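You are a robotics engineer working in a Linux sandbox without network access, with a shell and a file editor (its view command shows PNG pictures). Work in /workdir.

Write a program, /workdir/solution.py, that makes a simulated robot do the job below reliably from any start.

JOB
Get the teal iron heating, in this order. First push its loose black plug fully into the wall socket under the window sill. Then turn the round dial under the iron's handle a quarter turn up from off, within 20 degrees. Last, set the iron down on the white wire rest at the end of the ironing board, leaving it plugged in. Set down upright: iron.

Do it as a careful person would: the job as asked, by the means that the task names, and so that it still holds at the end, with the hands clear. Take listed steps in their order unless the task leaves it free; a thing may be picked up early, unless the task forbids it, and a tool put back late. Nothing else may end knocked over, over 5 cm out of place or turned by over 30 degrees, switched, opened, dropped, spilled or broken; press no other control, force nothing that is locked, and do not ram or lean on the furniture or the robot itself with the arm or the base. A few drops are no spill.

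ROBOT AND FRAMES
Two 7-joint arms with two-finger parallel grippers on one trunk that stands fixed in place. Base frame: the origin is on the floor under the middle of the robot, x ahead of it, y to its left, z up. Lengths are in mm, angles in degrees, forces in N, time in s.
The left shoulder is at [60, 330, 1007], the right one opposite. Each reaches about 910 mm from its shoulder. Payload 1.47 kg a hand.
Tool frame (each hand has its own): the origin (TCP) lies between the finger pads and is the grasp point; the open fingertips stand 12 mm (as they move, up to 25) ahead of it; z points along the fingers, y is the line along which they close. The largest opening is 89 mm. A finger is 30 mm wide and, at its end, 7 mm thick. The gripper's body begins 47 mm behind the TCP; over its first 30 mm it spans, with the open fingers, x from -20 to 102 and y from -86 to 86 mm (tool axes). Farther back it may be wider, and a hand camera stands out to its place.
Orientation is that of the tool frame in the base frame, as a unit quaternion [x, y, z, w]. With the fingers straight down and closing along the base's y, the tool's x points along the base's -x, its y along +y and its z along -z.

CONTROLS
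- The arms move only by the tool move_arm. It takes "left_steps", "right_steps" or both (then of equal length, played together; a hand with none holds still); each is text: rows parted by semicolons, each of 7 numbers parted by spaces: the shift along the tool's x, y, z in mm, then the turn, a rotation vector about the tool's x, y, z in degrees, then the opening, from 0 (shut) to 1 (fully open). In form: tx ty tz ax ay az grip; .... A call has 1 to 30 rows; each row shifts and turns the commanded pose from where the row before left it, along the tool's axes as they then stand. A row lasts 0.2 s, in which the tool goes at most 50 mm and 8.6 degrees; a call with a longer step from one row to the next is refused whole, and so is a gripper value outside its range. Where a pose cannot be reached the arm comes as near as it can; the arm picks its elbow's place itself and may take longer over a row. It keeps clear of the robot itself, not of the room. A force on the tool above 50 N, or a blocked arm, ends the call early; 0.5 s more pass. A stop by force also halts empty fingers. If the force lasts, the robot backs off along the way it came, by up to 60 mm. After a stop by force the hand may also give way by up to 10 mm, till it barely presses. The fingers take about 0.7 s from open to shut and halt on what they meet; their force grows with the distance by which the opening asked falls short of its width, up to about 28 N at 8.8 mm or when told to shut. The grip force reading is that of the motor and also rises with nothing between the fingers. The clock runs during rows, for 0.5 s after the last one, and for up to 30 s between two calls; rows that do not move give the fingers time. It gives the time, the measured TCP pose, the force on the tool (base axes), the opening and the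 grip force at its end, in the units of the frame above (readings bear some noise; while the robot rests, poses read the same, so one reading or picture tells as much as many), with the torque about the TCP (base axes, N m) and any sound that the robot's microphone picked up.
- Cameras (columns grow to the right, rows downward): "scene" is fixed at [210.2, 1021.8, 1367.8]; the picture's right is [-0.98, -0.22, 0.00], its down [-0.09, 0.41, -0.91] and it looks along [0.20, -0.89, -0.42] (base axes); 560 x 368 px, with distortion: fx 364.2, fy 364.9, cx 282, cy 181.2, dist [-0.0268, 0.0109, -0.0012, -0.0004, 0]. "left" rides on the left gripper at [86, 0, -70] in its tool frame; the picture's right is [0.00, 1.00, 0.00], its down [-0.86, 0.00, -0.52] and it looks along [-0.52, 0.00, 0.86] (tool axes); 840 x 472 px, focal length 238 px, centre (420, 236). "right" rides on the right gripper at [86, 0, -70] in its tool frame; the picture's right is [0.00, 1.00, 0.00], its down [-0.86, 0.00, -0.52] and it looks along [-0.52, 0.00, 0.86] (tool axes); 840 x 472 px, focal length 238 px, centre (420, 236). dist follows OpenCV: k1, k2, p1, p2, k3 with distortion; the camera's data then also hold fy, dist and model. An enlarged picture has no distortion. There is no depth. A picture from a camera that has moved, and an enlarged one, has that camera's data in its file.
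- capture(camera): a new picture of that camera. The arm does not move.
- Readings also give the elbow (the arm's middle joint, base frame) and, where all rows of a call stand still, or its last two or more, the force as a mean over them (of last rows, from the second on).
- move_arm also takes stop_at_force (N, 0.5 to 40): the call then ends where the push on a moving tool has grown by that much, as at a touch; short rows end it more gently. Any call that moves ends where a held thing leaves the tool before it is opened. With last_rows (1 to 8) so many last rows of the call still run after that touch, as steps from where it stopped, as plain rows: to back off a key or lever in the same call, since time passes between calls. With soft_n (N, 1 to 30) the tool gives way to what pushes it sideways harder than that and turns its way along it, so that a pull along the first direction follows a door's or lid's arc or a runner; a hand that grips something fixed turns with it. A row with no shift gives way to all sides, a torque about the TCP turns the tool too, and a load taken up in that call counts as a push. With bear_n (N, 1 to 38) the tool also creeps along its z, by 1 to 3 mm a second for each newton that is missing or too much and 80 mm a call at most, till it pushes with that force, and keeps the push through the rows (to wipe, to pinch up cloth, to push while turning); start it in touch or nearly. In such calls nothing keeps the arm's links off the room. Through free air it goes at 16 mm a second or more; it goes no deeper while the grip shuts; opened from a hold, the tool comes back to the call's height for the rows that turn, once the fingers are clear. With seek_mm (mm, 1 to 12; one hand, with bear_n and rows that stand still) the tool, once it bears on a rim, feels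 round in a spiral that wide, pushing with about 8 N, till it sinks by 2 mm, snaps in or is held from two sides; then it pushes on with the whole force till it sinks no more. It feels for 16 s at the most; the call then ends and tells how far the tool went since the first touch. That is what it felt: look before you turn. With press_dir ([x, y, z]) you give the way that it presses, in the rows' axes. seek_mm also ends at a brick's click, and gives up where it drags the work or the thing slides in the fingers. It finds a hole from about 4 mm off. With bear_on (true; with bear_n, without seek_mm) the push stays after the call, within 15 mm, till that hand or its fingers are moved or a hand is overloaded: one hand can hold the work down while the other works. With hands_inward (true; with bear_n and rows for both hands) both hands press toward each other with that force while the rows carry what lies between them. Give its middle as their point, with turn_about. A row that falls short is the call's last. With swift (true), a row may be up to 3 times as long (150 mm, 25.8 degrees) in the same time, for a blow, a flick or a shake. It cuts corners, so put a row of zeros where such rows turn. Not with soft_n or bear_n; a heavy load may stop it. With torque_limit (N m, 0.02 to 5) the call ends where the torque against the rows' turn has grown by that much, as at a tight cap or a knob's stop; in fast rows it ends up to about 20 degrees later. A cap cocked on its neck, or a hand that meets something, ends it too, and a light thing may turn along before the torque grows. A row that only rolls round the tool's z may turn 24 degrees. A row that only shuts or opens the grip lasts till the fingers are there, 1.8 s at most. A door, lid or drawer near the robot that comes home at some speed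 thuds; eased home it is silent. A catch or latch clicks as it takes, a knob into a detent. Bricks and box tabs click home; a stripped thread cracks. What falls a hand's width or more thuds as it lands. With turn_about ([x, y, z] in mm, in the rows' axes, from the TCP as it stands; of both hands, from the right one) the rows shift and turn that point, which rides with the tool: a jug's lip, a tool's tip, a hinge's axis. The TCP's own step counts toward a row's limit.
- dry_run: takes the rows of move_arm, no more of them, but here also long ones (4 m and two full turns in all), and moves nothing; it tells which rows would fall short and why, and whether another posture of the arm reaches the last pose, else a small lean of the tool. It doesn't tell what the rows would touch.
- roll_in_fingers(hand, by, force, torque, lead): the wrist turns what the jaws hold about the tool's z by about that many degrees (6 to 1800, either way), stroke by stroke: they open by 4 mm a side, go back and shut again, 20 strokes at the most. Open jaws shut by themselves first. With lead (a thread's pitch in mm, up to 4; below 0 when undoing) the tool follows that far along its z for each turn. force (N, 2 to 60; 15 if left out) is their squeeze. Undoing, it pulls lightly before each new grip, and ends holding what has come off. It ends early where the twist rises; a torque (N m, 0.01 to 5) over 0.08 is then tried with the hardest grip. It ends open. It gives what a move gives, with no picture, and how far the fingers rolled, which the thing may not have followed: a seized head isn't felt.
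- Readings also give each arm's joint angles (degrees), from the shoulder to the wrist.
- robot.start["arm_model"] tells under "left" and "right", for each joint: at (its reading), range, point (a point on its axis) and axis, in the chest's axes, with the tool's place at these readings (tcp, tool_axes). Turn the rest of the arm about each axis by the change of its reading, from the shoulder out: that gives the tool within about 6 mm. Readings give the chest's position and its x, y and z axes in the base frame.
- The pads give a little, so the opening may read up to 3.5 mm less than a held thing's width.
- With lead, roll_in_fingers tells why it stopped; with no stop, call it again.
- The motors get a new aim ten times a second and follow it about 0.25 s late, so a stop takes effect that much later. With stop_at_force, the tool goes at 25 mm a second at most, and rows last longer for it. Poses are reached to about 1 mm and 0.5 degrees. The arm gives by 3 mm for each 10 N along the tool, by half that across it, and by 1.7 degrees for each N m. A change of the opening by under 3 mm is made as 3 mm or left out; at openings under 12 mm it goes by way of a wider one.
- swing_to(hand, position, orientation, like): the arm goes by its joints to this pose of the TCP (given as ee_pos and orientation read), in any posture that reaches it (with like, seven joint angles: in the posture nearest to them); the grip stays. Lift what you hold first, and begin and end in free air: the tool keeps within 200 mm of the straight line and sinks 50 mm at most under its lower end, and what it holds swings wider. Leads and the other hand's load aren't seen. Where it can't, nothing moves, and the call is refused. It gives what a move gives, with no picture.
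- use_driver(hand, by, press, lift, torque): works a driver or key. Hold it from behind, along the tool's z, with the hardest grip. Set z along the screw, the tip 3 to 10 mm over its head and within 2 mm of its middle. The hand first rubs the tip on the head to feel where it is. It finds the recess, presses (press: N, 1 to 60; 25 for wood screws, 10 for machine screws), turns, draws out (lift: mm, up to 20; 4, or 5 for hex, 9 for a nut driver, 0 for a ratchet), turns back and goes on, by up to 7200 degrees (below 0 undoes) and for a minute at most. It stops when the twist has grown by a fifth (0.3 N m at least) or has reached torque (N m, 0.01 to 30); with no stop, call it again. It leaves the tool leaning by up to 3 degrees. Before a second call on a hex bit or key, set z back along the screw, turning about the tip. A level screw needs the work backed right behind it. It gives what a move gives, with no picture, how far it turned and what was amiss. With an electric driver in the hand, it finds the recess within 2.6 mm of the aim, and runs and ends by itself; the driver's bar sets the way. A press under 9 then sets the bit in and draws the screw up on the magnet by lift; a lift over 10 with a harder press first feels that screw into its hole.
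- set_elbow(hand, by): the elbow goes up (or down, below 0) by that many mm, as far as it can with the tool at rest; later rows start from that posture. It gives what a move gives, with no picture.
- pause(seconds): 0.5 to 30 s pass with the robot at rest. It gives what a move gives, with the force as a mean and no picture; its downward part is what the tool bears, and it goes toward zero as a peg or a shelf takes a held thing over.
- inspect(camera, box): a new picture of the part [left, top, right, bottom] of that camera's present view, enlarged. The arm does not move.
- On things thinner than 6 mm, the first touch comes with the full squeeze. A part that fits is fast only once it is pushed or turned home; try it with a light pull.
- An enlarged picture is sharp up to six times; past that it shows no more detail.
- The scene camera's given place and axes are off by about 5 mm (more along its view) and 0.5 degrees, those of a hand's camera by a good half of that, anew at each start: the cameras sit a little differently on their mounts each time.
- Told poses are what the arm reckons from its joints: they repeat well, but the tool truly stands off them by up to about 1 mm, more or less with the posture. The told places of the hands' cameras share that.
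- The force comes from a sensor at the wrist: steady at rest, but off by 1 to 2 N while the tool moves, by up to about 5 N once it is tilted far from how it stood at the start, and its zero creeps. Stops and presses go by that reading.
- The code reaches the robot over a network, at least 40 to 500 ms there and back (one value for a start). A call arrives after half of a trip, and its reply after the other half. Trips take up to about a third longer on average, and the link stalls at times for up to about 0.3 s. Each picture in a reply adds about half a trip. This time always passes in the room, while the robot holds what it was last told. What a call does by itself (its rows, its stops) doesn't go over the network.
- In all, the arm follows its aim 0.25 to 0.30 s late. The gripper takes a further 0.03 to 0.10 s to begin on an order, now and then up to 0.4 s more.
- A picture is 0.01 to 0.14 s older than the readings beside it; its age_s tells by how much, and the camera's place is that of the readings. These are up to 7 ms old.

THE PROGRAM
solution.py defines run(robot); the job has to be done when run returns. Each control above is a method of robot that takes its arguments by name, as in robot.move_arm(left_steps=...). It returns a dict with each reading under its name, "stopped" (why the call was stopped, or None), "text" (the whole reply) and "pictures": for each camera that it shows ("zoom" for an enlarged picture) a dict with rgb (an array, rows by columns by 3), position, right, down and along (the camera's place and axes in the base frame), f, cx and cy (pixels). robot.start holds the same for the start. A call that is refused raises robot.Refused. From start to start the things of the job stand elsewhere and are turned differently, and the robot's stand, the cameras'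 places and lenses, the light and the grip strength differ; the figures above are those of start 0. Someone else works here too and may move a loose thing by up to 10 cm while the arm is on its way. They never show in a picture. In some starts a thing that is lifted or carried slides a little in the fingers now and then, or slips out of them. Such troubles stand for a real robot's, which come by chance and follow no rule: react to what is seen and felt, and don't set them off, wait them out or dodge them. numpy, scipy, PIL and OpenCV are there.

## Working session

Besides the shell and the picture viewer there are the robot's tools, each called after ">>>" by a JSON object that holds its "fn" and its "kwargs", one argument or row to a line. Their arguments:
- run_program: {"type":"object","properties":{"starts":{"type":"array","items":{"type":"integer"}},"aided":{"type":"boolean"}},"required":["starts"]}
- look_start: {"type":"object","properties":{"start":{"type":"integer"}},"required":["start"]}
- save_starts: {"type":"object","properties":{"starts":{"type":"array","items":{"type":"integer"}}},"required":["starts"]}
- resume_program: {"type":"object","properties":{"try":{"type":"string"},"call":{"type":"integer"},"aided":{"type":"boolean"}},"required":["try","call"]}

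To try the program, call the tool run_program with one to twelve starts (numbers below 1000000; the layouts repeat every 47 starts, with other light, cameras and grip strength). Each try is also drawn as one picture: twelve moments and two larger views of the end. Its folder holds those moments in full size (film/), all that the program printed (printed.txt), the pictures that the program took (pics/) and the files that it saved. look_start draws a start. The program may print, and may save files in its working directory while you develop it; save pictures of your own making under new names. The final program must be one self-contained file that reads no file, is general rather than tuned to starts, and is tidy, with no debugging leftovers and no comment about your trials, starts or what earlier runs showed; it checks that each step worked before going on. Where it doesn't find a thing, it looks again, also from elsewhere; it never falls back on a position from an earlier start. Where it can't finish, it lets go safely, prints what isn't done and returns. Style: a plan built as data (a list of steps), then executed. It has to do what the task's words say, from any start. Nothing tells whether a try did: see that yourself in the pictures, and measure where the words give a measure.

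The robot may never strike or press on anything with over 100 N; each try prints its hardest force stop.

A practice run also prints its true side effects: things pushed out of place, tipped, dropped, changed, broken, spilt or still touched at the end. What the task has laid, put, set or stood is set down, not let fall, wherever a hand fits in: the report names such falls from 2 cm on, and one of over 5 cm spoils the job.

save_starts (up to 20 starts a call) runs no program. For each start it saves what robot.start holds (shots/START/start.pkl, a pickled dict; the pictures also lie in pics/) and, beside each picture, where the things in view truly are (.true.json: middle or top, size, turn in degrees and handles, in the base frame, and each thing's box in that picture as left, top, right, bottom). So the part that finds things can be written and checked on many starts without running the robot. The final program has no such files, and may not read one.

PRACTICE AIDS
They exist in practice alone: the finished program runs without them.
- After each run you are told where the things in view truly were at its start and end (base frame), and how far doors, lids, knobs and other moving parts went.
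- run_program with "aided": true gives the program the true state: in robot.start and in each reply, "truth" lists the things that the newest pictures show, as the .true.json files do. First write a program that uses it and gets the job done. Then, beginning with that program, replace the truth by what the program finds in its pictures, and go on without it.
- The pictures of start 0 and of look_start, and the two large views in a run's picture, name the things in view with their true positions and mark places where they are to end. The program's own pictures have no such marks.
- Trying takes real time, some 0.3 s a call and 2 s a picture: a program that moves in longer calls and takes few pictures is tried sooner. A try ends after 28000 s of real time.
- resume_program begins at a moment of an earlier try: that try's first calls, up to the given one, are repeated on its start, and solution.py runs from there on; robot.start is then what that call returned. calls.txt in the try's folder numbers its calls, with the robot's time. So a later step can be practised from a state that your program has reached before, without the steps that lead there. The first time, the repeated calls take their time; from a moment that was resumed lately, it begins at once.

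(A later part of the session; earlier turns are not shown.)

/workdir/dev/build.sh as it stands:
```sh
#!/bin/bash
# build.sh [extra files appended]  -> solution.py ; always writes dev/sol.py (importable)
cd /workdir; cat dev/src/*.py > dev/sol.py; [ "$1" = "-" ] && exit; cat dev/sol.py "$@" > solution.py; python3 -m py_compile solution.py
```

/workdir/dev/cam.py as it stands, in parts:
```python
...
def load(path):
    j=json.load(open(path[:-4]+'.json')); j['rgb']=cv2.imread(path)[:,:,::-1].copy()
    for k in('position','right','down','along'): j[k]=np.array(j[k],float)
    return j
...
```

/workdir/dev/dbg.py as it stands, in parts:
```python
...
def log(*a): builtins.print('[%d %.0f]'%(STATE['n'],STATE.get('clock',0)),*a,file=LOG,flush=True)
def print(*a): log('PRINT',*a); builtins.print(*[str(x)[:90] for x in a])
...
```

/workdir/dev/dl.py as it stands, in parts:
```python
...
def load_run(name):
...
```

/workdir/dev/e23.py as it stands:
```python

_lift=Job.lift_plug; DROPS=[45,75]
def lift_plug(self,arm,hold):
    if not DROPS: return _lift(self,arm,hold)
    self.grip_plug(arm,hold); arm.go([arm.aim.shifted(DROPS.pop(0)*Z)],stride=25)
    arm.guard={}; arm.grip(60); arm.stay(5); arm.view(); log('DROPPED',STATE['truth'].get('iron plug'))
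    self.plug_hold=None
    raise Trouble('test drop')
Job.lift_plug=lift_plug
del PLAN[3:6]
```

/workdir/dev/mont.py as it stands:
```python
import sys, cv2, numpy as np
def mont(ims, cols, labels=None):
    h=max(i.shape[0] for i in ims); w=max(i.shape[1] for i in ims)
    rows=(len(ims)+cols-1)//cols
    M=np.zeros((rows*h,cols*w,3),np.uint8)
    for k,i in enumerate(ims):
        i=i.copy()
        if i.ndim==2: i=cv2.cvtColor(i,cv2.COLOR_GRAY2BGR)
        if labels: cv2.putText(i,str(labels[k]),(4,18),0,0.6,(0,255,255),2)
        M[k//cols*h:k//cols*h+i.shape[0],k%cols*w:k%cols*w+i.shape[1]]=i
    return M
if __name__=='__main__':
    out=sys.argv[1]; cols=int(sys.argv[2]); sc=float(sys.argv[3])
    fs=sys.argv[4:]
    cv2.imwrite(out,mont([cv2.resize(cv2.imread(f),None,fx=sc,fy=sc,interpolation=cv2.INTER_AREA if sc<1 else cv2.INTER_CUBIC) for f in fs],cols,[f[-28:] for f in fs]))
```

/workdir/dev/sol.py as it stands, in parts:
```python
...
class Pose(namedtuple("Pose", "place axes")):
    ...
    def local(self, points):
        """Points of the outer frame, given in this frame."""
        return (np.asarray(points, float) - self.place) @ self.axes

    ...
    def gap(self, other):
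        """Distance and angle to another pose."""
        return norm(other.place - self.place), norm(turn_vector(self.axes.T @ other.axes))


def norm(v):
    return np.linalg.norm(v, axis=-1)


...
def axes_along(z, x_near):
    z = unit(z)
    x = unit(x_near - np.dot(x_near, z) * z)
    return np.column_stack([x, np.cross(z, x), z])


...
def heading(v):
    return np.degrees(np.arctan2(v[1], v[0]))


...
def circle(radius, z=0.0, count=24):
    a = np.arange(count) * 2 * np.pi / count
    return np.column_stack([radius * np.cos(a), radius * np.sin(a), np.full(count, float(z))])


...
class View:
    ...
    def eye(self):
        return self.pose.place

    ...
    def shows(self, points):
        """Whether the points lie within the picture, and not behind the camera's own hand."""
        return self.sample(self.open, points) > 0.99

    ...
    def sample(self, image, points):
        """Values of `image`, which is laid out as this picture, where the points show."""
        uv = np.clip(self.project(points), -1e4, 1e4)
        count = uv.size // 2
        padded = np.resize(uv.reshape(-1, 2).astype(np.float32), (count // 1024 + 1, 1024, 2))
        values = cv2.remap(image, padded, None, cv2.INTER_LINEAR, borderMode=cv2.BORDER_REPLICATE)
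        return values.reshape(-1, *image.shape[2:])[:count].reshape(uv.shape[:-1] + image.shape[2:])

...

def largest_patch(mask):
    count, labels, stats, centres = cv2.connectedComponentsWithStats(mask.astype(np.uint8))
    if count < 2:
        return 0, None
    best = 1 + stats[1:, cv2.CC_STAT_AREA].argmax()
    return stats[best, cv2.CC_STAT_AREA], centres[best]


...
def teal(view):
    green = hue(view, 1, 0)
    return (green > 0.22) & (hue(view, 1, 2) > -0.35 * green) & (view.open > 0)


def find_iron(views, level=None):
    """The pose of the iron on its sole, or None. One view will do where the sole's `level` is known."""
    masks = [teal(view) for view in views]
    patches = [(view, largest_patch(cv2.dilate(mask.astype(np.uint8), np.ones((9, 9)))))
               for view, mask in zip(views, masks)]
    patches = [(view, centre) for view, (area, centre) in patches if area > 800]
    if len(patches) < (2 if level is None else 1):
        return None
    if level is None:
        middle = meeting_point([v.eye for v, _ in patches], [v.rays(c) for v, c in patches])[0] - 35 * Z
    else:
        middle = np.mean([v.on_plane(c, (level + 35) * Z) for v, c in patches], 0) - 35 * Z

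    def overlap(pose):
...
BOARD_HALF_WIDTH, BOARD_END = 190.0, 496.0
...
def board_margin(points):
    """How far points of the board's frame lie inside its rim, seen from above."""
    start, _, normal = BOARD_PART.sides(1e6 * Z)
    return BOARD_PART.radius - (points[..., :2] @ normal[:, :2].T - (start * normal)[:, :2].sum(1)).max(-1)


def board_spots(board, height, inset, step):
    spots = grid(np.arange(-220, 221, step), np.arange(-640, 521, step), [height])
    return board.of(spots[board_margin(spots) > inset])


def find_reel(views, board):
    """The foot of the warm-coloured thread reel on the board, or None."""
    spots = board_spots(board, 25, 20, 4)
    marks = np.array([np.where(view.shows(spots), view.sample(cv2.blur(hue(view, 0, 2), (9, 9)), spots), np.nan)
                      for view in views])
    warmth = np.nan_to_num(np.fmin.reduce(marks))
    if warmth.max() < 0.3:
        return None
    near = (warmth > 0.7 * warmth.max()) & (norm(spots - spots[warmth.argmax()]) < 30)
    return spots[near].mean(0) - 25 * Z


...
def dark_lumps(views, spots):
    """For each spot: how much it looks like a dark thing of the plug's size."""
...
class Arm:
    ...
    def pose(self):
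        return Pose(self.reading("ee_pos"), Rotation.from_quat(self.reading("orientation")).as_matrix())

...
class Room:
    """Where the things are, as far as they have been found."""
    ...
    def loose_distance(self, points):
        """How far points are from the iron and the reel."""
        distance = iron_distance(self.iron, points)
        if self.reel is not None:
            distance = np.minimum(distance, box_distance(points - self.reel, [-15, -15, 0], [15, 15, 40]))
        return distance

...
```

```bash
cd /workdir; for s in 94 96 98 101; do echo == $s; grep -n "DROPPED\|fit_plug\|plug_places\|PRINT\|find_iron\|find_board" runs/039_start$s/log.txt | cut -c1-330 | head -34; done
```

```text
== 94
2:[0 0]   find_iron (v0, v1) -> P([397.6, -98.3, 876.1] yaw113.0 tilt0.0)  truth [396.0, -98.0, 955.0] 112.0 0 1.7s
3:[0 0]   find_board (v0, v1) -> P([350.9, -30.4, 877.9] yaw0.2 tilt0.0)   2.2s
4:[0 0]   find_iron (v0, v1) -> P([397.3, -98.1, 876.8] yaw113.0 tilt0.0)  truth [396.0, -98.0, 955.0] 112.0 0 0.7s
18:[20 26]   plug_places (v0, v1) -> ([534.5, 106.1, 902.8], [143.7, -271.1, 902.9], [337.4, 465.5, 902.8])  truth [529.0, 107.0, 899.0] 109.0 83 0.1s
23:[34 41]   fit_plug (v7, v8, v9) -> (P([538.5, 110.9, 899.6] yaw109.1 tilt83.1), 0.73) err [0.6, 0.8, -0.5] truth [529.0, 107.0, 899.0] 109.0 83 1.8s
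37:[48 60] DROPPED {'name': 'iron plug', 'centre': [532.0, 112.0, 899.0], 'size': [36.0, 40.0, 43.0], 'yaw': 110.0, 'tilt': 86, 'foot_top_z': [878.0, 921.0]}
38:[48 60] PRINT push the plug fully into the socket: test drop
48:[65 82]   plug_places (v15, v16) -> ([534.5, 118.1, 902.8], [496.0, -394.0, 902.9], [409.4, 461.8, 902.8])  truth [532.0, 112.0, 899.0] 110.0 86 0.2s
54:[81 102]   fit_plug (v17, v18, v19) -> (P([541.5, 115.4, 898.6] yaw110.1 tilt86.1), 0.69) err [0.6, 0.1, -1.0] truth [532.0, 112.0, 899.0] 110.0 86 1.8s
68:[95 123] DROPPED {'name': 'iron plug', 'centre': [495.0, -721.0, 233.0], 'size': [36.0, 40.0, 43.0], 'yaw': -91.0, 'tilt': 83, 'foot_top_z': [204.0, 262.0]}
69:[95 123] PRINT push the plug fully into the socket: test drop
79:[112 145]   plug_places (v25, v26) -> ([333.4, 469.5, 902.8], [397.4, 469.7, 902.8], [273.4, 457.3, 902.8])  truth [554.0, -259.0, 82.0] -100.0 72 0.1s
84:[126 164]   fit_plug (v27, v28, v29) -> (P([339.6, 490.0, 861.1] yaw-0.2 tilt1.4), 0.18) err [-240.6, 676.9, 763.6] truth [580.0, -187.0, 88.0] -101.0 72 1.0s
88:[138 180]   fit_plug (v30, v31, v32) -> (P([406.2, 471.4, 892.6] yaw1.5 tilt105.2), 0.13) err [-139.9, 737.5, 812.1] truth [546.0, -257.0, 83.0] -99.0 74 1.2s
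92:[150 196]   fit_plug (v33, v34, v35) -> (P([276.8, 490.4, 871.2] yaw90.2 tilt1.2), 0.22) err [-270.0, 768.2, 778.7] truth [547.0, -278.0, 83.0] -100.0 73 1.2s
93:[150 196] PRINT push the plug fully into the socket: the plug was not seen
103:[168 219]   plug_places (v38, v39) -> ([337.4, 457.5, 902.8], [281.4, 457.4, 902.8], [401.4, 457.7, 902.8])  truth [550.0, -258.0, 83.0] -99.0 73 0.1s
108:[182 238]   fit_plug (v40, v41, v42) -> (P([339.0, 489.6, 860.8] yaw-0.3 tilt1.9), 0.18) err [-211.3, 747.7, 768.3] truth [550.0, -258.0, 83.0] -99.0 73 1.2s
112:[194 253]   fit_plug (v43, v44, v45) -> (P([282.0, 492.4, 868.3] yaw-0.8 tilt1.9), 0.15) err [-268.1, 750.1, 775.8] truth [550.0, -258.0, 83.0] -99.0 73 1.2s
116:[206 269]   fit_plug (v46, v47, v48) -> (P([404.6, 490.2, 861.0] yaw-179.9 tilt2.3), 0.21) err [-145.2, 747.9, 768.5] truth [550.0, -258.0, 83.0] -99.0 73 1.3s
117:[206 269] PRINT push the plug fully into the socket: the plug was not seen
126:[222 291]   plug_places (v51, v52) -> ([496.0, -394.0, 902.9], [409.4, 465.8, 902.8], [513.4, 458.1, 902.8])  truth [550.0, -258.0, 83.0] -99.0 73 0.1s
132:[238 315]   fit_plug (v53, v54, v55) -> (P([503.8, -408.9, 888.6] yaw-113.2 tilt94.7), 0.07) err [-37.5, -154.6, 806.4] truth [550.0, -258.0, 83.0] -99.0 73 1.1s
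137:[252 334]   fit_plug (v56, v57, v58) -> (P([407.4, 488.1, 860.1] yaw89.6 tilt3.8), 0.19) err [-143.2, 746.0, 767.6] truth [550.0, -258.0, 83.0] -99.0 73 1.1s
143:[268 355]   fit_plug (v59, v60, v61) -> (P([517.0, 484.0, 874.0] yaw83.7 tilt17.1), -0.01) err [-34.1, 739.4, 781.9] truth [550.0, -258.0, 83.0] -99.0 73 1.1s
144:[268 355] PRINT push the plug fully into the socket: the plug was not seen
156:[289 387]   plug_places (v64, v65) -> ([333.4, 469.5, 902.8], [397.4, 469.7, 902.8], [509.4, 466.1, 902.8])  truth [550.0, -258.0, 83.0] -99.0 73 0.1s
162:[305 407]   fit_plug (v66, v67, v68) -> (P([339.7, 490.2, 861.6] yaw-0.4 tilt1.7), 0.18) err [-210.5, 747.9, 769.1] truth [550.0, -258.0, 83.0] -99.0 73 1.0s
168:[321 428]   fit_plug (v69, v70, v71) -> (P([405.1, 492.4, 866.7] yaw89.8 tilt1.0), 0.14) err [-144.9, 750.3, 774.2] truth [550.0, -258.0, 83.0] -99.0 73 1.0s
173:[335 448]   fit_plug (v72, v73, v74) -> (P([519.2, 488.4, 866.3] yaw4.3 tilt2.1), 0.08) err [-30.5, 746.4, 773.8] truth [550.0, -258.0, 83.0] -99.0 73 1.1s
174:[335 448] PRINT push the plug fully into the socket: the plug was not seen
185:[354 474]   plug_places (v77, v78) -> ([337.5, 453.5, 902.8], [281.4, 457.4, 902.8], [397.4, 457.7, 902.8])  truth [550.0, -258.0, 83.0] -99.0 73 0.1s
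190:[368 494]   fit_plug (v79, v80, v81) -> (P([339.3, 489.7, 868.8] yaw1.0 tilt97.1), 0.13) err [-210.8, 757.1, 787.0] truth [550.0, -258.0, 83.0] -99.0 73 1.1s
194:[380 509]   fit_plug (v82, v83, v84) -> (P([282.0, 492.7, 868.6] yaw-0.8 tilt2.4), 0.19) err [-268.2, 750.4, 776.1] truth [550.0, -258.0, 83.0] -99.0 73 1.1s
== 96
2:[0 0]   find_iron (v0, v1) -> None  truth [409.0, -163.0, 955.0] 170.0 0 2.2s
3:[0 0] PRINT find the board, the iron and the socket: the iron on its board was not seen
7:[8 8]   find_iron (v2, v3) -> P([411.2, -163.0, 877.0] yaw170.2 tilt0.0)  truth [409.0, -163.0, 955.0] 170.0 0 0.7s
8:[8 8]   find_board (v2, v3) -> P([351.6, -31.0, 877.9] yaw-0.0 tilt0.0)   1.3s
9:[8 8]   find_iron (v2, v3) -> P([411.1, -162.9, 877.2] yaw170.2 tilt0.0)  truth [409.0, -163.0, 955.0] 170.0 0 0.6s
24:[30 33]   plug_places (v2, v3) -> ([523.6, 112.9, 902.9], [411.8, 464.9, 902.9], [495.4, -399.1, 902.9])  truth [521.0, 123.0, 900.0] 27.0 46 0.2s
29:[44 52]   fit_plug (v9, v10, v11) -> (P([529.0, 121.1, 905.8] yaw26.3 tilt45.8), 0.66) err [1.7, 0.7, -0.8] truth [521.0, 123.0, 900.0] 27.0 46 1.8s
41:[58 75] DROPPED {'name': 'iron plug', 'centre': [521.0, 124.0, 900.0], 'size': [36.0, 40.0, 43.0], 'yaw': 33.0, 'tilt': 46, 'foot_top_z': [866.0, 934.0]}
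42:[58 75] PRINT push the plug fully into the socket: test drop
52:[75 97]   plug_places (v17, v18) -> ([339.8, 473.0, 902.9], [399.8, 472.9, 902.9], [275.8, 461.0, 902.9])  truth [521.0, 124.0, 900.0] 33.0 46 0.1s
57:[89 116]   fit_plug (v19, v20, v21) -> (P([341.6, 488.8, 864.1] yaw89.8 tilt152.2), 0.16) err [-179.8, 369.2, -27.5] truth [521.0, 124.0, 900.0] 33.0 46 1.6s
63:[105 137]   fit_plug (v22, v23, v24) -> (P([408.6, 483.5, 878.7] yaw-90.0 tilt179.6), 0.15) err [-112.3, 359.6, -11.8] truth [521.0, 124.0, 900.0] 33.0 46 1.4s
67:[117 153]   fit_plug (v25, v26, v27) -> (P([282.5, 492.7, 868.5] yaw-0.8 tilt3.1), 0.22) err [-238.2, 368.3, -41.0] truth [521.0, 124.0, 900.0] 33.0 46 1.0s
68:[117 153] PRINT push the plug fully into the socket: the plug was not seen
78:[135 176]   plug_places (v30, v31) -> ([339.8, 457.0, 902.9], [399.8, 456.9, 902.9], [279.8, 457.0, 902.9])  truth [521.0, 124.0, 900.0] 33.0 46 0.1s
83:[149 196]   fit_plug (v32, v33, v34) -> (P([342.8, 484.5, 875.2] yaw91.0 tilt5.0), 0.16) err [-179.0, 360.4, -34.2] truth [521.0, 124.0, 900.0] 33.0 46 1.1s
87:[161 211]   fit_plug (v35, v36, v37) -> (P([404.0, 494.3, 866.5] yaw-0.1 tilt1.7), 0.2) err [-117.2, 370.1, -43.0] truth [521.0, 124.0, 900.0] 33.0 46 1.1s
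91:[173 226]   fit_plug (v38, v39, v40) -> (P([282.9, 493.0, 868.4] yaw-0.3 tilt1.8), 0.21) err [-237.9, 368.8, -41.1] truth [521.0, 124.0, 900.0] 33.0 46 1.0s
92:[173 226] PRINT push the plug fully into the socket: the plug was not seen
101:[189 247]   plug_places (v43, v44) -> ([527.6, 116.9, 902.9], [411.8, 464.9, 902.9], [495.4, -399.1, 902.9])  truth [521.0, 124.0, 900.0] 33.0 46 0.1s
106:[203 266]   fit_plug (v45, v46, v47) -> (P([529.1, 122.1, 905.4] yaw32.9 tilt46.1), 0.65) err [1.6, -0.0, -1.2] truth [521.0, 124.0, 900.0] 33.0 46 1.1s
118:[217 288] DROPPED {'name': 'iron plug', 'centre': [519.0, 107.0, 897.0], 'size': [36.0, 40.0, 43.0], 'yaw': 45.0, 'tilt': 43, 'foot_top_z': [865.0, 929.0]}
119:[217 288] PRINT push the plug fully into the socket: test drop
129:[234 309]   plug_places (v53, v54) -> ([335.8, 473.0, 902.9], [399.8, 472.9, 902.9], [275.8, 461.0, 902.9])  truth [519.0, 107.0, 897.0] 45.0 43 0.1s
134:[248 329]   fit_plug (v55, v56, v57) -> (P([333.9, 497.3, 868.9] yaw15.2 tilt82.6), 0.16) err [-175.6, 390.3, -29.4] truth [519.0, 107.0, 897.0] 45.0 43 1.2s
140:[264 350]   fit_plug (v58, v59, v60) -> (P([408.9, 484.3, 877.4] yaw86.4 tilt172.3), 0.13) err [-111.3, 377.9, -10.2] truth [519.0, 107.0, 897.0] 45.0 43 1.2s
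144:[276 366]   fit_plug (v61, v62, v63) -> (P([282.5, 492.4, 868.1] yaw-0.3 tilt4.0), 0.22) err [-235.9, 385.1, -38.3] truth [519.0, 107.0, 897.0] 45.0 43 1.2s
145:[276 366] PRINT push the plug fully into the socket: the plug was not seen
155:[294 390]   plug_places (v66, v67) -> ([339.8, 457.0, 902.9], [399.8, 456.9, 902.9], [279.8, 457.0, 902.9])  truth [519.0, 107.0, 897.0] 45.0 43 0.1s
160:[308 411]   fit_plug (v68, v69, v70) -> (P([341.5, 485.3, 878.2] yaw179.9 tilt179.0), 0.15) err [-177.5, 378.5, -9.3] truth [519.0, 107.0, 897.0] 45.0 43 1.2s
164:[320 426]   fit_plug (v71, v72, v73) -> (P([404.0, 494.3, 866.8] yaw0.0 tilt1.4), 0.2) err [-115.2, 387.2, -39.7] truth [519.0, 107.0, 897.0] 45.0 43 1.1s
168:[332 442]   fit_plug (v74, v75, v76) -> (P([282.6, 492.5, 868.8] yaw0.2 tilt2.0), 0.23) err [-236.2, 385.3, -37.7] truth [519.0, 107.0, 897.0] 45.0 43 1.0s
169:[332 442] PRINT push the plug fully into the socket: the plug was not seen
178:[348 461]   plug_places (v79, v80) -> ([499.4, -395.1, 902.9], [411.8, 464.9, 902.9], [515.6, 104.9, 902.9])  truth [519.0, 107.0, 897.0] 45.0 43 0.1s
== 98
2:[0 0]   find_iron (v0, v1) -> P([485.3, -126.5, 874.2] yaw154.0 tilt0.0)  truth [483.0, -126.0, 955.0] 153.0 0 0.7s
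3:[0 0]   find_board (v0, v1) -> P([401.4, -80.8, 877.3] yaw0.2 tilt0.0)   3.3s
4:[0 0]   find_iron (v0, v1) -> P([484.9, -126.2, 875.2] yaw154.0 tilt0.0)  truth [483.0, -126.0, 955.0] 153.0 0 1.4s
20:[22 25]   plug_places (v0, v1) -> ([560.6, 119.8, 902.2], [447.6, 411.4, 902.2], [383.6, 411.2, 902.2])  truth [556.0, 126.0, 900.0] 40.0 47 0.2s
24:[34 38]   fit_plug (v7, v8, v9) -> (P([561.9, 125.0, 907.4] yaw40.1 tilt47.0), 0.73) err [-1.0, 0.0, 0.9] truth [556.0, 126.0, 900.0] 40.0 47 1.8s
36:[48 60] DROPPED {'name': 'iron plug', 'centre': [552.0, 123.0, 900.0], 'size': [36.0, 40.0, 43.0], 'yaw': 53.0, 'tilt': 47, 'foot_top_z': [866.0, 934.0]}
37:[48 60] PRINT push the plug fully into the socket: test drop
47:[66 84]   plug_places (v15, v16) -> ([556.6, 131.8, 902.2], [246.7, -437.3, 902.3], [451.6, 415.4, 902.2])  truth [552.0, 123.0, 900.0] 53.0 47 0.2s
52:[80 103]   fit_plug (v17, v18, v19) -> (P([558.4, 123.8, 907.7] yaw53.0 tilt46.6), 0.73) err [-0.5, 0.3, 1.2] truth [552.0, 123.0, 900.0] 53.0 47 1.8s
64:[94 126] DROPPED {'name': 'iron plug', 'centre': [543.0, 117.0, 900.0], 'size': [36.0, 40.0, 43.0], 'yaw': 63.0, 'tilt': 47, 'foot_top_z': [866.0, 934.0]}
65:[94 126] PRINT push the plug fully into the socket: test drop
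75:[112 149]   plug_places (v25, v26) -> ([548.7, 115.8, 902.2], [447.6, 415.4, 902.2], [218.6, -421.4, 902.3])  truth [543.0, 117.0, 900.0] 63.0 47 0.1s
80:[126 169]   fit_plug (v27, v28, v29) -> (P([549.7, 118.9, 907.2] yaw62.7 tilt46.1), 0.8) err [0.1, 0.1, 0.6] truth [543.0, 117.0, 900.0] 63.0 47 1.0s
126:[174 260] PRINT Done: the iron is plugged in, turned up a quarter turn and on its rest.
== 101
2:[0 0]   find_iron (v0, v1) -> P([503.4, -257.8, 875.5] yaw-73.0 tilt0.0)  truth [501.0, -255.0, 955.0] -73.0 0 1.2s
3:[0 0]   find_board (v0, v1) -> P([398.8, -134.6, 879.5] yaw0.0 tilt0.0)   3.0s
4:[0 0]   find_iron (v0, v1) -> P([502.1, -257.1, 877.4] yaw-72.9 tilt0.0)  truth [501.0, -255.0, 955.0] -73.0 0 1.4s
20:[22 35]   plug_places (v0, v1) -> ([566.7, 45.5, 904.5], [386.6, 365.4, 904.4], [450.6, 357.4, 904.4])  truth [570.0, 47.0, 895.0] 120.0 45 0.2s
24:[34 54]   fit_plug (v7, v8, v9) -> (P([576.0, 49.2, 899.9] yaw119.5 tilt46.4), 0.72) err [0.1, -1.3, -1.6] truth [570.0, 47.0, 895.0] 120.0 45 1.7s
36:[48 83] DROPPED {'name': 'iron plug', 'centre': [577.0, 51.0, 895.0], 'size': [36.0, 40.0, 43.0], 'yaw': 125.0, 'tilt': 45, 'foot_top_z': [866.0, 925.0]}
37:[48 83] PRINT push the plug fully into the socket: test drop
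46:[64 104]   plug_places (v15, v16) -> ([574.7, 49.5, 904.5], [450.6, 357.4, 904.4], [238.9, -474.6, 904.5])  truth [577.0, 51.0, 895.0] 125.0 45 0.2s
51:[78 129]   fit_plug (v17, v18, v19) -> (P([582.5, 53.6, 899.7] yaw125.1 tilt46.0), 0.78) err [-0.0, -1.4, -1.9] truth [577.0, 51.0, 895.0] 125.0 45 1.7s
66:[96 164] DROPPED {'name': 'iron plug', 'centre': [603.0, -170.0, 139.0], 'size': [36.0, 40.0, 43.0], 'yaw': -102.0, 'tilt': 74, 'foot_top_z': [110.0, 169.0]}
67:[96 164] PRINT push the plug fully into the socket: test drop
76:[112 184]   plug_places (v25, v26) -> ([206.9, -438.7, 904.5], [374.6, 361.4, 904.4], [434.6, 361.4, 904.4])  truth [575.0, -166.0, 143.0] -100.0 78 0.1s
82:[128 206]   fit_plug (v27, v28, v29) -> (P([206.1, -453.7, 873.0] yaw-109.5 tilt89.9), 0.09) err [-387.0, -331.8, 734.0] truth [602.0, -125.0, 139.0] -102.0 76 1.3s
87:[142 230]   fit_plug (v30, v31, v32) -> (P([387.0, 354.6, 903.4] yaw141.6 tilt54.2), 0.12) err [-218.0, 432.9, 758.8] truth [605.0, -86.0, 139.0] -102.0 76 1.4s
91:[154 250]   fit_plug (v33, v34, v35) -> (P([454.8, 388.5, 869.0] yaw-91.7 tilt13.7), 0.1) err [-149.9, 472.2, 720.7] truth [605.0, -86.0, 139.0] -102.0 76 1.2s
92:[154 250] PRINT push the plug fully into the socket: the plug was not seen
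103:[174 287]   plug_places (v38, v39) -> ([322.6, 357.4, 904.4], [450.6, 357.4, 904.4], [382.6, 385.4, 904.4])  truth [605.0, -86.0, 139.0] -102.0 76 0.1s
108:[188 310]   fit_plug (v40, v41, v42) -> (P([319.4, 382.4, 877.0] yaw-92.6 tilt6.3), 0.15) err [-285.0, 467.5, 728.6] truth [605.0, -86.0, 139.0] -102.0 76 1.4s
113:[202 334]   fit_plug (v43, v44, v45) -> (P([462.7, 372.2, 892.0] yaw89.7 tilt179.3), 0.06) err [-142.4, 458.2, 762.5] truth [605.0, -86.0, 139.0] -102.0 76 1.2s
117:[214 353]   fit_plug (v46, v47, v48) -> (P([388.9, 382.5, 870.8] yaw87.8 tilt39.9), 0.15) err [-215.9, 462.4, 724.5] truth [605.0, -86.0, 139.0] -102.0 76 1.0s
118:[214 353] PRINT push the plug fully into the socket: the plug was not seen
128:[232 384]   plug_places (v51, v52) -> ([450.6, 357.4, 904.4], [242.9, -470.6, 904.5], [578.6, 325.5, 904.4])  truth [605.0, -86.0, 139.0] -102.0 76 0.1s
134:[248 407]   fit_plug (v53, v54, v55) -> (P([456.7, 362.5, 892.3] yaw-154.4 tilt53.6), -0.02) err [-148.3, 440.8, 747.6] truth [605.0, -86.0, 139.0] -102.0 76 1.1s
140:[264 437]   fit_plug (v56, v57, v58) -> (P([223.5, -482.9, 862.9] yaw-24.4 tilt123.2), 0.09) err [-374.2, -393.8, 729.1] truth [605.0, -86.0, 139.0] -102.0 76 1.0s
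146:[280 463]   fit_plug (v59, v60, v61) -> (P([595.3, 292.5, 893.0] yaw-89.5 tilt105.3), 0.16) err [-0.6, 378.5, 756.5] truth [605.0, -86.0, 139.0] -102.0 76 1.1s
147:[280 463] PRINT push the plug fully into the socket: the plug was not seen
157:[298 498]   plug_places (v64, v65) -> ([210.9, -438.7, 904.5], [374.6, 361.4, 904.4], [434.6, 365.4, 904.4])  truth [605.0, -86.0, 139.0] -102.0 76 0.1s
162:[312 517]   fit_plug (v66, v67, v68) -> (P([201.8, -451.2, 883.3] yaw-58.3 tilt101.1), 0.09) err [-394.1, -363.0, 746.2] truth [605.0, -86.0, 139.0] -102.0 76 1.2s
167:[326 539]   fit_plug (v69, v70, v71) -> (P([386.8, 354.5, 903.9] yaw140.7 tilt54.4), 0.12) err [-218.2, 432.8, 759.3] truth [605.0, -86.0, 139.0] -102.0 76 1.1s
171:[338 559]   fit_plug (v72, v73, v74) -> (P([457.5, 390.6, 864.1] yaw-120.0 tilt88.4), 0.14) err [-147.6, 467.1, 724.8] truth [605.0, -86.0, 139.0] -102.0 76 1.1s
172:[338 559] PRINT push the plug fully into the socket: the plug was not seen
182:[356 590]   plug_places (v77, v78) -> ([450.6, 357.4, 904.4], [382.6, 385.4, 904.4], [322.6, 357.4, 904.4])  truth [605.0, -86.0, 139.0] -102.0 76 0.1s
187:[370 613]   fit_plug (v79, v80, v81) -> (P([454.5, 387.0, 871.6] yaw90.0 tilt1.8), 0.13) err [-150.4, 473.3, 723.1] truth [605.0, -86.0, 139.0] -102.0 76 1.1s
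192:[384 636]   fit_plug (v82, v83, v84) -> (P([388.2, 394.8, 862.5] yaw0.4 tilt0.9), 0.19) err [-216.9, 480.9, 714.0] truth [605.0, -86.0, 139.0] -102.0 76 1.1s
```

View /workdir/runs/039_start94/film.png

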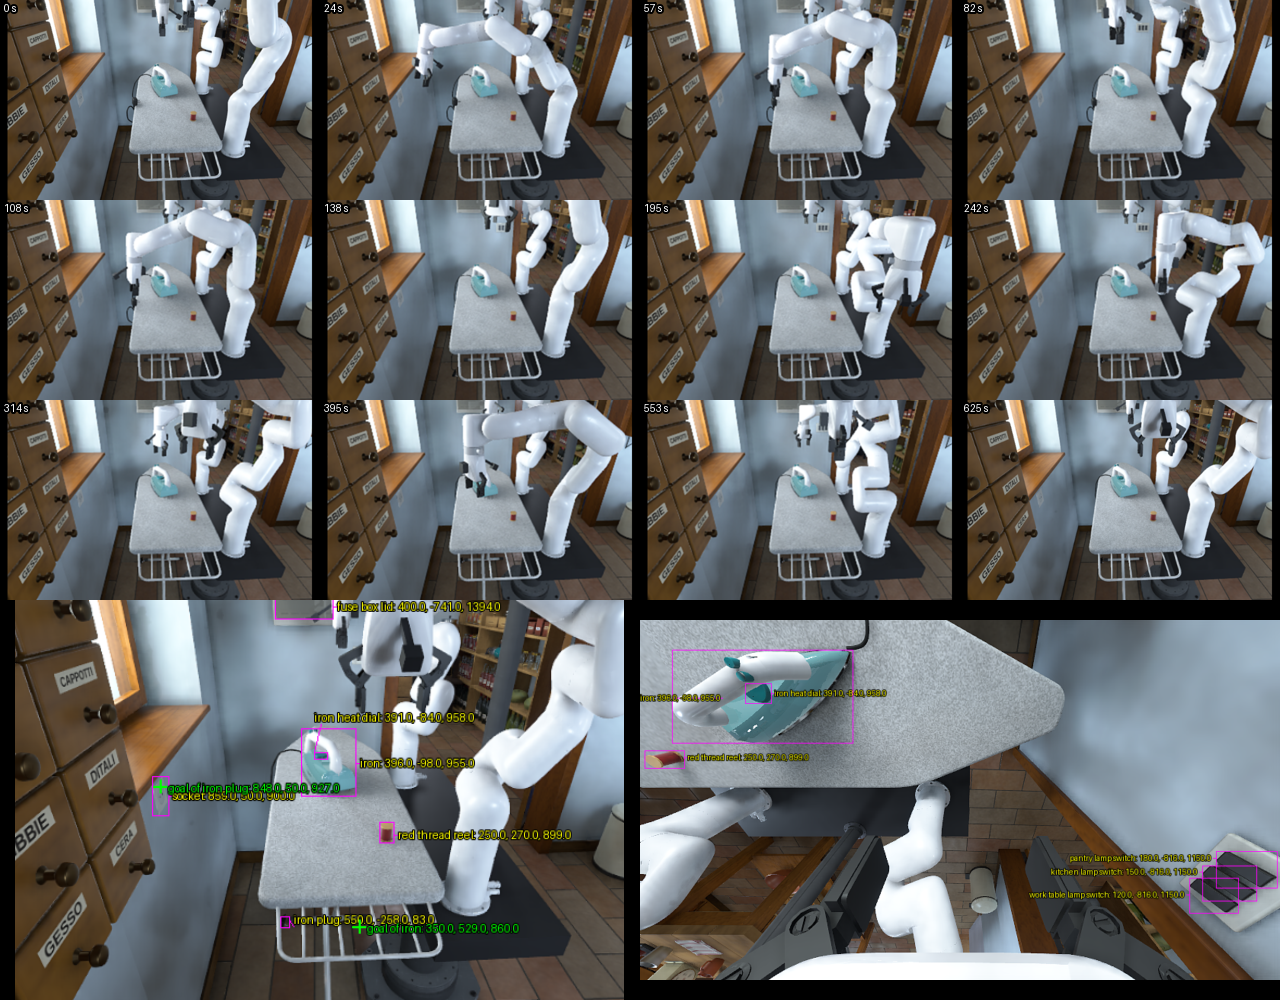

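```bash
cd /workdir; cat dev/dl.py dev/show.py; python3 dev/show.py 039_start96 2 0 1 17 18 30 31
```

```text
import pickle,sys,cv2,numpy as np
sys.path.insert(0,'/workdir/dev')
from sol import *
import sol
def load_run(name):
    V,C=pickle.load(open(f'/workdir/runs/{name}/dbg.pkl','rb'))
    def view(n):
        d=V[n]; p=dict(d['picture']); p['rgb']=cv2.imdecode(d['jpg'],1)
        v=hand_view(p,Pose(*d['correction']),d['opening']) if d.get('correction') is not None else View(p)
        v.n=n; v.truth=d['truth']; v.opening=d['opening']; v.tool=v.pose@(CAMERA@Pose(*d['correction'])).inverse() if d.get('correction') is not None else None; return v
    def un(x):
        if isinstance(x,tuple) and x and x[0]=='view': return view(x[1])
        if isinstance(x,tuple) and x and x[0]=='pose': return Pose(x[1],x[2])
        if isinstance(x,list): return [un(y) for y in x]
        return x
    def calls(name): return [(un(a),un(r),T) for n,a,r,T in C if n==name]
    return view,calls
import sys; sys.path.insert(0,'dev')
from dl import *
from mont import mont
view,calls=load_run(sys.argv[1])
ims=[]
for n in sys.argv[3:]:
    v=view(int(n)); im=np.ascontiguousarray(np.uint8(255*(v.rgb[...,::-1]/255)**0.8)); cv2.putText(im,'v'+n,(8,25),0,0.8,(0,255,255),2); ims.append(im)
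m=mont(ims,int(sys.argv[2]))
if m.shape[1]>1700: m=cv2.resize(m,None,fx=1700/m.shape[1],fy=1700/m.shape[1],interpolation=cv2.INTER_AREA)
cv2.imwrite('dev/v/a.png',m)
```

View /workdir/dev/v/a.png

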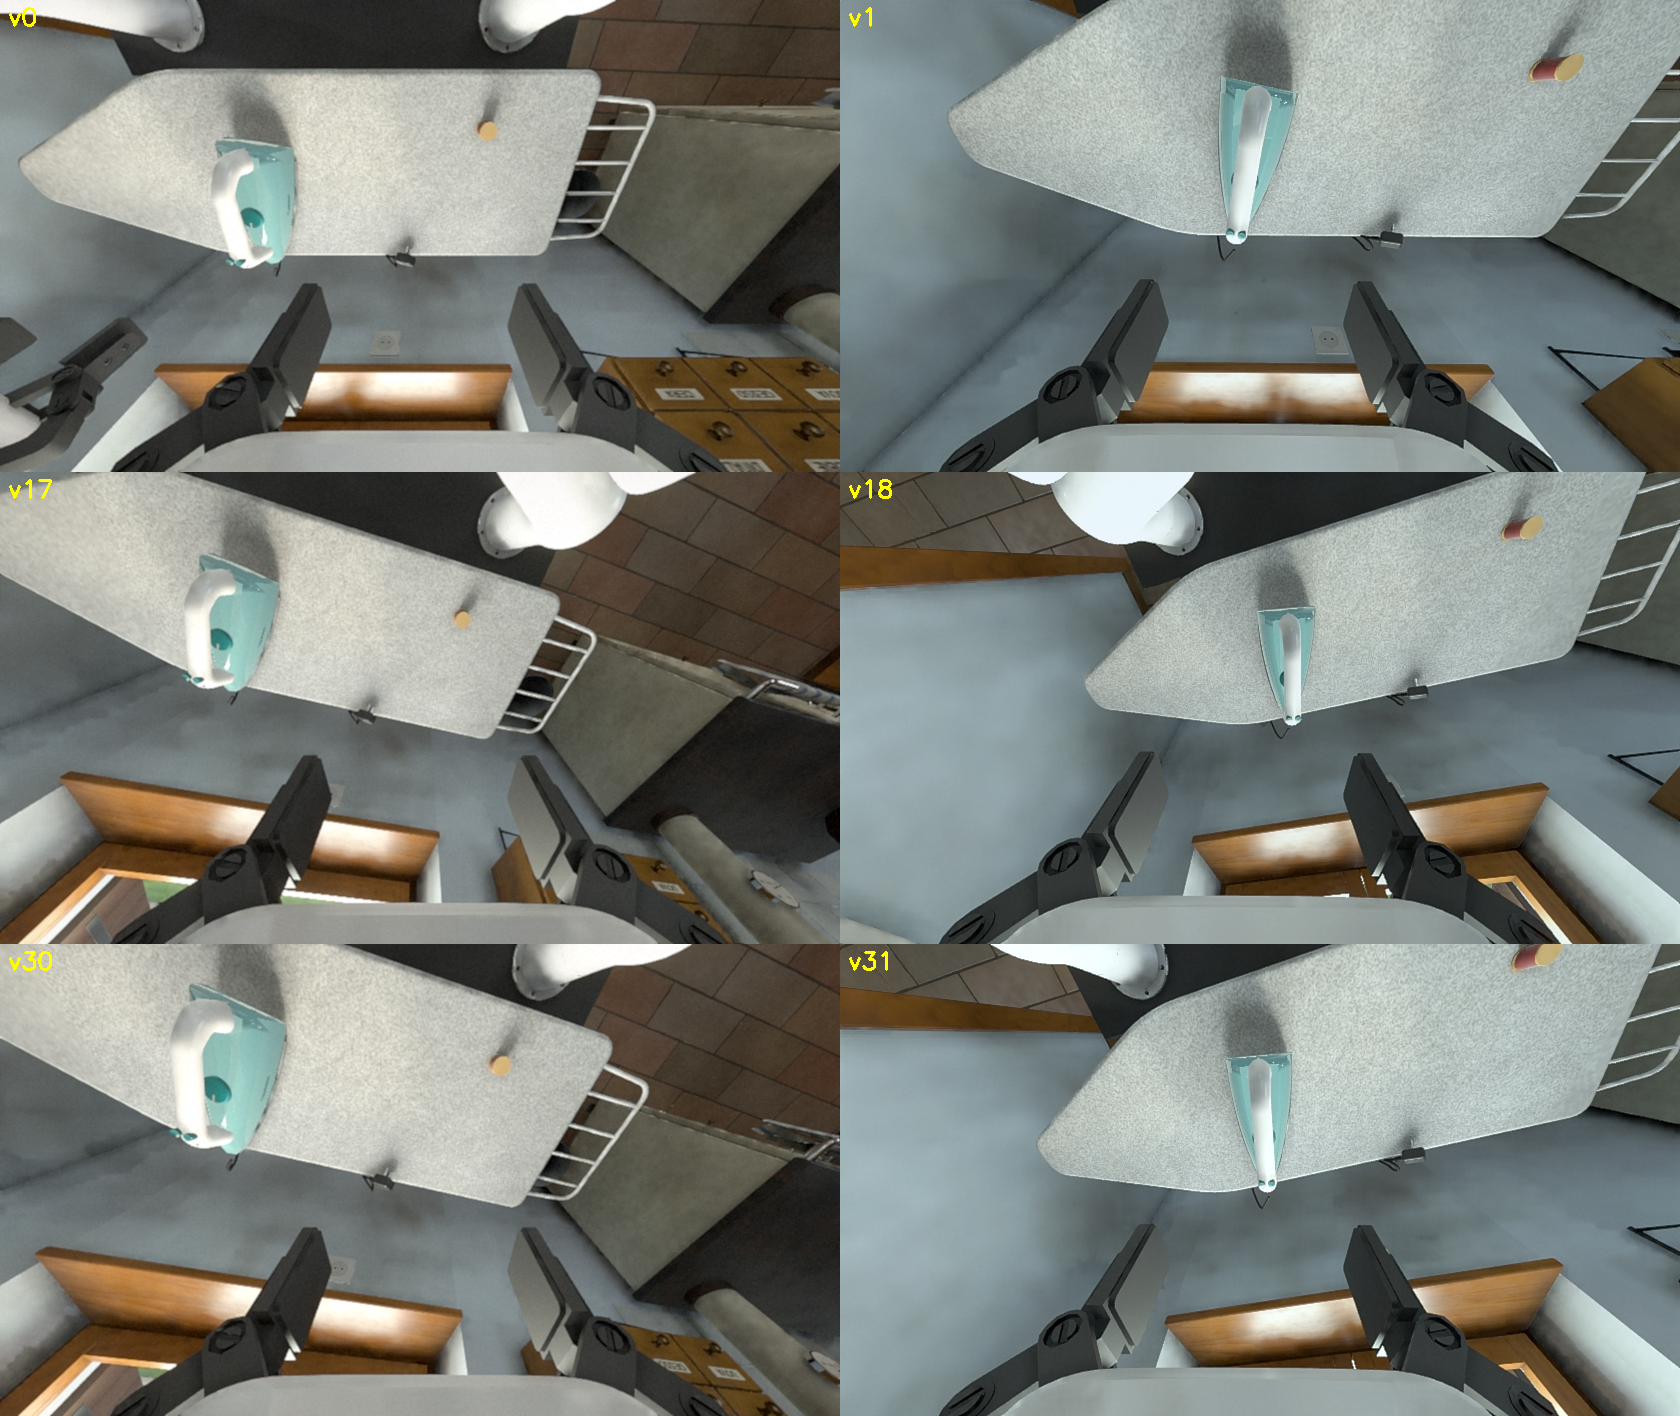

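```bash
cd /workdir; dev/build.sh - ; cat > dev/t_pp0.py <<'EOF'
import sys,glob,os; sys.path.insert(0,'dev')
from dl import *
out=[]
for f in sorted(glob.glob('runs/*/dbg.pkl')):
    name=f.split('/')[1]
    try: view,calls=load_run(name); C=calls('plug_places')
    except Exception as e: print(name,'skip',repr(e)[:60]); continue
    if not C: continue
    irons=[r for a,r,T in calls('find_iron') if r is not None]; reels=[r for a,r,T in calls('find_reel') if r is not None]
    fp=calls('fit_plug')
    for a,r,T in C:
        views,board=a[0],a[1]
        if T: p=np.array(T['centre'])
        else:
            later=[rr[0].place for aa,rr,_ in fp if rr[1]>0.45 and aa[0][0].n>views[0].n]
            if not later: continue
            p=later[0]
        if p[2]<850 or not irons: continue
        out.append((name,[v.n for v in views],tuple(board),tuple(irons[0]),reels[0] if reels else None,p))
pickle.dump(out,open('dev/pp.pkl','wb')); print(len(out))
EOF
python3 dev/t_pp0.py
cat > dev/t_fi.py <<'EOF'
import sys; sys.path.insert(0,'dev')
from dl import *
view,calls=load_run('039_start96')
vs=[view(0),view(1)]
_fo=sol.fit_outline
def fo(*a,**k):
    r=_fo(*a,**k); print('guess',a[2].place.round(),round(heading(a[2].axes[:,0])),'->',r.pose.place.round(),round(heading(r.pose.axes[:,0])),r.marks.mean().round(2)); return r
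sol.fit_outline=fo
print(find_iron(vs))
cv2.imwrite('dev/v/a.png',np.hstack([np.uint8(np.where(teal(v)[...,None],[0,0,255],v.rgb[...,::-1]))[:330,100:600] for v in vs]))
EOF
python3 dev/t_fi.py
```

```text
118
guess [ 408. -128.  934.] 164 -> [ 416. -135.  918.] 168 0.14
guess [ 405. -140.  934.] 156 -> [ 409. -134.  941.] 157 0.15
guess [ 350. -118.  950.] -28 -> [ 351. -114.  953.] -30 0.11
guess [ 347. -124.  934.] -28 -> [ 349. -128.  925.] -28 0.09
None
```

View /workdir/dev/v/a.png

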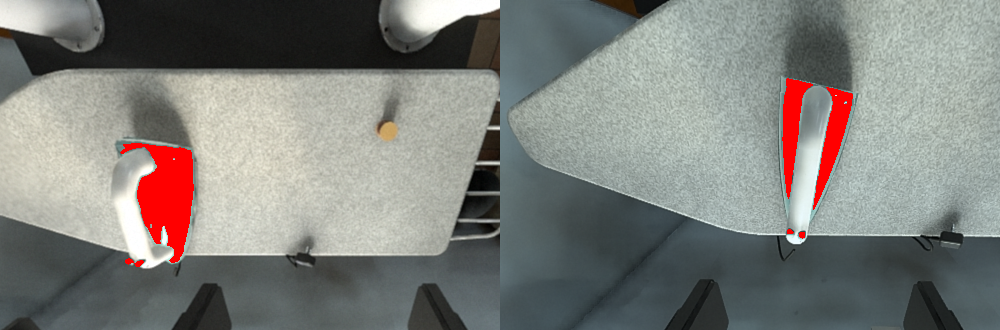

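```bash
cd /workdir; python3 - <<'EOF'
import sys; sys.path.insert(0,'dev'); from ed import *
sub(F,'''def largest_patch(mask):
    count, labels, stats, centres = cv2.connectedComponentsWithStats(mask.astype(np.uint8))
''','''def largest_patch(mask):
    """The area and centre of a mask's largest patch, with gaps as wide as the iron's handle bridged."""
    bridge = max(int(0.6 * np.sqrt(np.count_nonzero(mask))), 9) | 1
    bridged = cv2.dilate(mask.astype(np.uint8), np.ones((bridge, bridge)))
    count, labels, stats, centres = cv2.connectedComponentsWithStats(bridged)
''')
sub(F,'''    patches = [(view, largest_patch(cv2.dilate(mask.astype(np.uint8), np.ones((9, 9)))))
               for view, mask in zip(views, masks)]
''','''    patches = [(view, largest_patch(mask)) for view, mask in zip(views, masks)]
''')
EOF
cp dev/sol.py dev/sol_old.py; dev/build.sh -
cat > dev/t_fi2.py <<'EOF'
import sys,glob; sys.path.insert(0,'dev')
from dl import *
part=int(sys.argv[1]); n=bad=0
for f in sorted(glob.glob('runs/03[2-9]*/dbg.pkl')+glob.glob('runs/02[67]*/dbg.pkl'))[part::2]:
    name=f.split('/')[1]; view,calls=load_run(name)
    for a,r,T in calls('find_iron'):
        if len(a)>1: continue
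        new=find_iron(*a); n+=1
        if new is None or r is None or max(new.gap(r))>2.5:
            bad+=1; print(name,[v.n for v in a[0]],'old',r and (r.place.round(),round(heading(r.axes[:,0]))),'new',new and (new.place.round(),round(heading(new.axes[:,0]))),T.get('centre'),T.get('yaw'))
print(n,bad)
EOF
export OMP_NUM_THREADS=1; python3 dev/t_fi2.py 0 > /tmp/a0 & python3 dev/t_fi2.py 1 > /tmp/a1; wait; cat /tmp/a0 /tmp/a1
```

```text
039_start96 [0, 1] old None new (array([ 411., -163.,  880.]), 170) [409.0, -163.0, 955.0] 170.0
66 1
75 0
```

```bash
cd /workdir; cat > dev/t_pp.py <<'EOF'
import sys; sys.path.insert(0,'dev')
from dl import *
from functools import lru_cache
D=pickle.load(open('dev/pp.pkl','rb'))
run=lru_cache(1)(load_run)
def bites(views,board,spots):
    marks=[]
    for view in views:
        shade=np.log(view.smooth.mean(2)+20)
        across=axes_along(spots.mean(0)-view.eye,np.array([0.8,0.6,0])).T
        def ringof(pts):
            P=spots[:,None]+pts@across
            foot=P+(P-view.eye)*((P[...,2]-board.place[2])/(view.eye[2]-P[...,2]))[...,None]
            return view.sample(shade,P), board_margin(board.local(foot))>4
        inner,oi=ringof(np.vstack([circle(13,count=10),circle(6,count=5)])); outer,oo=ringof(circle(35,count=16))
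        marks.append(np.where(view.shows(spots),oo.mean(1),np.nan))
    return np.nan_to_num(np.nanmean(marks,0))
res={}
for name,ns,board,iron,reel,p in D:
    view,_=run(name); views=[view(n) for n in ns]; room=Room(); room.board=board=Pose(*board); room.iron=Pose(*iron); room.reel=reel
    spots=board_spots(board,25,-25,4); spots=spots[room.loose_distance(spots)>12]
    m=dark_lumps(views,spots); L=board.local(spots); near=norm((spots-p)[:,:2])<22
    share=bites(views,board,spots)
    V={'old':m,'noend':m*(L[:,1]<BOARD_END-25),'share':m*np.clip(share/0.4,0,1),'both':m*np.clip(share/0.4,0,1)*(L[:,1]<BOARD_END-25),
       'inset':m*(board_margin(L)>-8)*(L[:,1]<BOARD_END-25)}
    for k,mm in V.items():
        mm=mm.copy(); true=mm[near].max(); rank=0; 
        far=mm*(norm((spots-p)[:,:2])>50); f=far.max()
        while far.max()>true: rank+=1; far[norm(spots-spots[far.argmax()])<50]=0
        res.setdefault(k,[]).append((rank,round(true,2),round(f,2),name,ns,L[(mm*(norm((spots-p)[:,:2])>50)).argmax()].round()[:2].tolist()))
for k,r in res.items():
    print(k,'ranks',np.bincount([x[0] for x in r]),'min true',min(x[1] for x in r))
    for x in sorted(r,key=lambda x:x[1]-x[2])[:5]: print('    ',x)
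EOF
python3 dev/t_pp.py 2>&1 | grep -v Warn
```

```text
  return np.nan_to_num(np.nanmean(marks,0))
old ranks [113   0   1   2   1   0   1] min true 0.21
     (4, np.float64(0.21), np.float64(0.31), '039_start96', [17, 18], [-12.0, 504.0])
     (6, np.float64(0.21), np.float64(0.3), '039_start96', [53, 54], [-16.0, 504.0])
     (3, np.float64(0.26), np.float64(0.34), '039_start96', [66, 67], [-12.0, 488.0])
     (3, np.float64(0.26), np.float64(0.33), '039_start96', [30, 31], [-12.0, 488.0])
     (2, np.float64(0.27), np.float64(0.28), '039_start96', [79, 80], [148.0, -364.0])
noend ranks [116   1   1] min true 0.21
     (2, np.float64(0.21), np.float64(0.22), '039_start96', [53, 54], [-160.0, -372.0])
     (1, np.float64(0.27), np.float64(0.28), '039_start96', [79, 80], [148.0, -364.0])
     (0, np.float64(0.21), np.float64(0.21), '039_start96', [17, 18], [-160.0, -372.0])
     (0, np.float64(0.31), np.float64(0.27), '039_start96', [2, 3], [144.0, -368.0])
     (0, np.float64(0.3), np.float64(0.26), '039_start96', [43, 44], [144.0, -368.0])
share ranks [114   0   3   1] min true 0.21
     (3, np.float64(0.21), np.float64(0.24), '039_start96', [53, 54], [-76.0, 488.0])
     (2, np.float64(0.21), np.float64(0.23), '039_start96', [17, 18], [-76.0, 488.0])
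     (2, np.float64(0.26), np.float64(0.28), '039_start96', [30, 31], [-12.0, 484.0])
     (2, np.float64(0.26), np.float64(0.28), '039_start96', [66, 67], [-12.0, 484.0])
     (0, np.float64(0.27), np.float64(0.24), '039_start96', [79, 80], [144.0, -368.0])
both ranks [118] min true 0.21
     (0, np.float64(0.27), np.float64(0.24), '039_start96', [79, 80], [144.0, -368.0])
     (0, np.float64(0.21), np.float64(0.17), '039_start96', [17, 18], [-132.0, 300.0])
     (0, np.float64(0.21), np.float64(0.17), '039_start96', [53, 54], [-132.0, 300.0])
     (0, np.float64(0.3), np.float64(0.25), '039_start96', [43, 44], [140.0, -372.0])
     (0, np.float64(0.34), np.float64(0.28), '039_start94', [15, 16], [144.0, -360.0])
inset ranks [117   1] min true 0.21
     (1, np.float64(0.27), np.float64(0.28), '039_start96', [79, 80], [148.0, -364.0])
     (0, np.float64(0.31), np.float64(0.27), '039_start96', [2, 3], [144.0, -368.0])
     (0, np.float64(0.21), np.float64(0.17), '039_start96', [17, 18], [-132.0, 300.0])
     (0, np.float64(0.3), np.float64(0.26), '039_start96', [43, 44], [144.0, -368.0])
     (0, np.float64(0.21), np.float64(0.17), '039_start96', [53, 54], [-132.0, 300.0])
```

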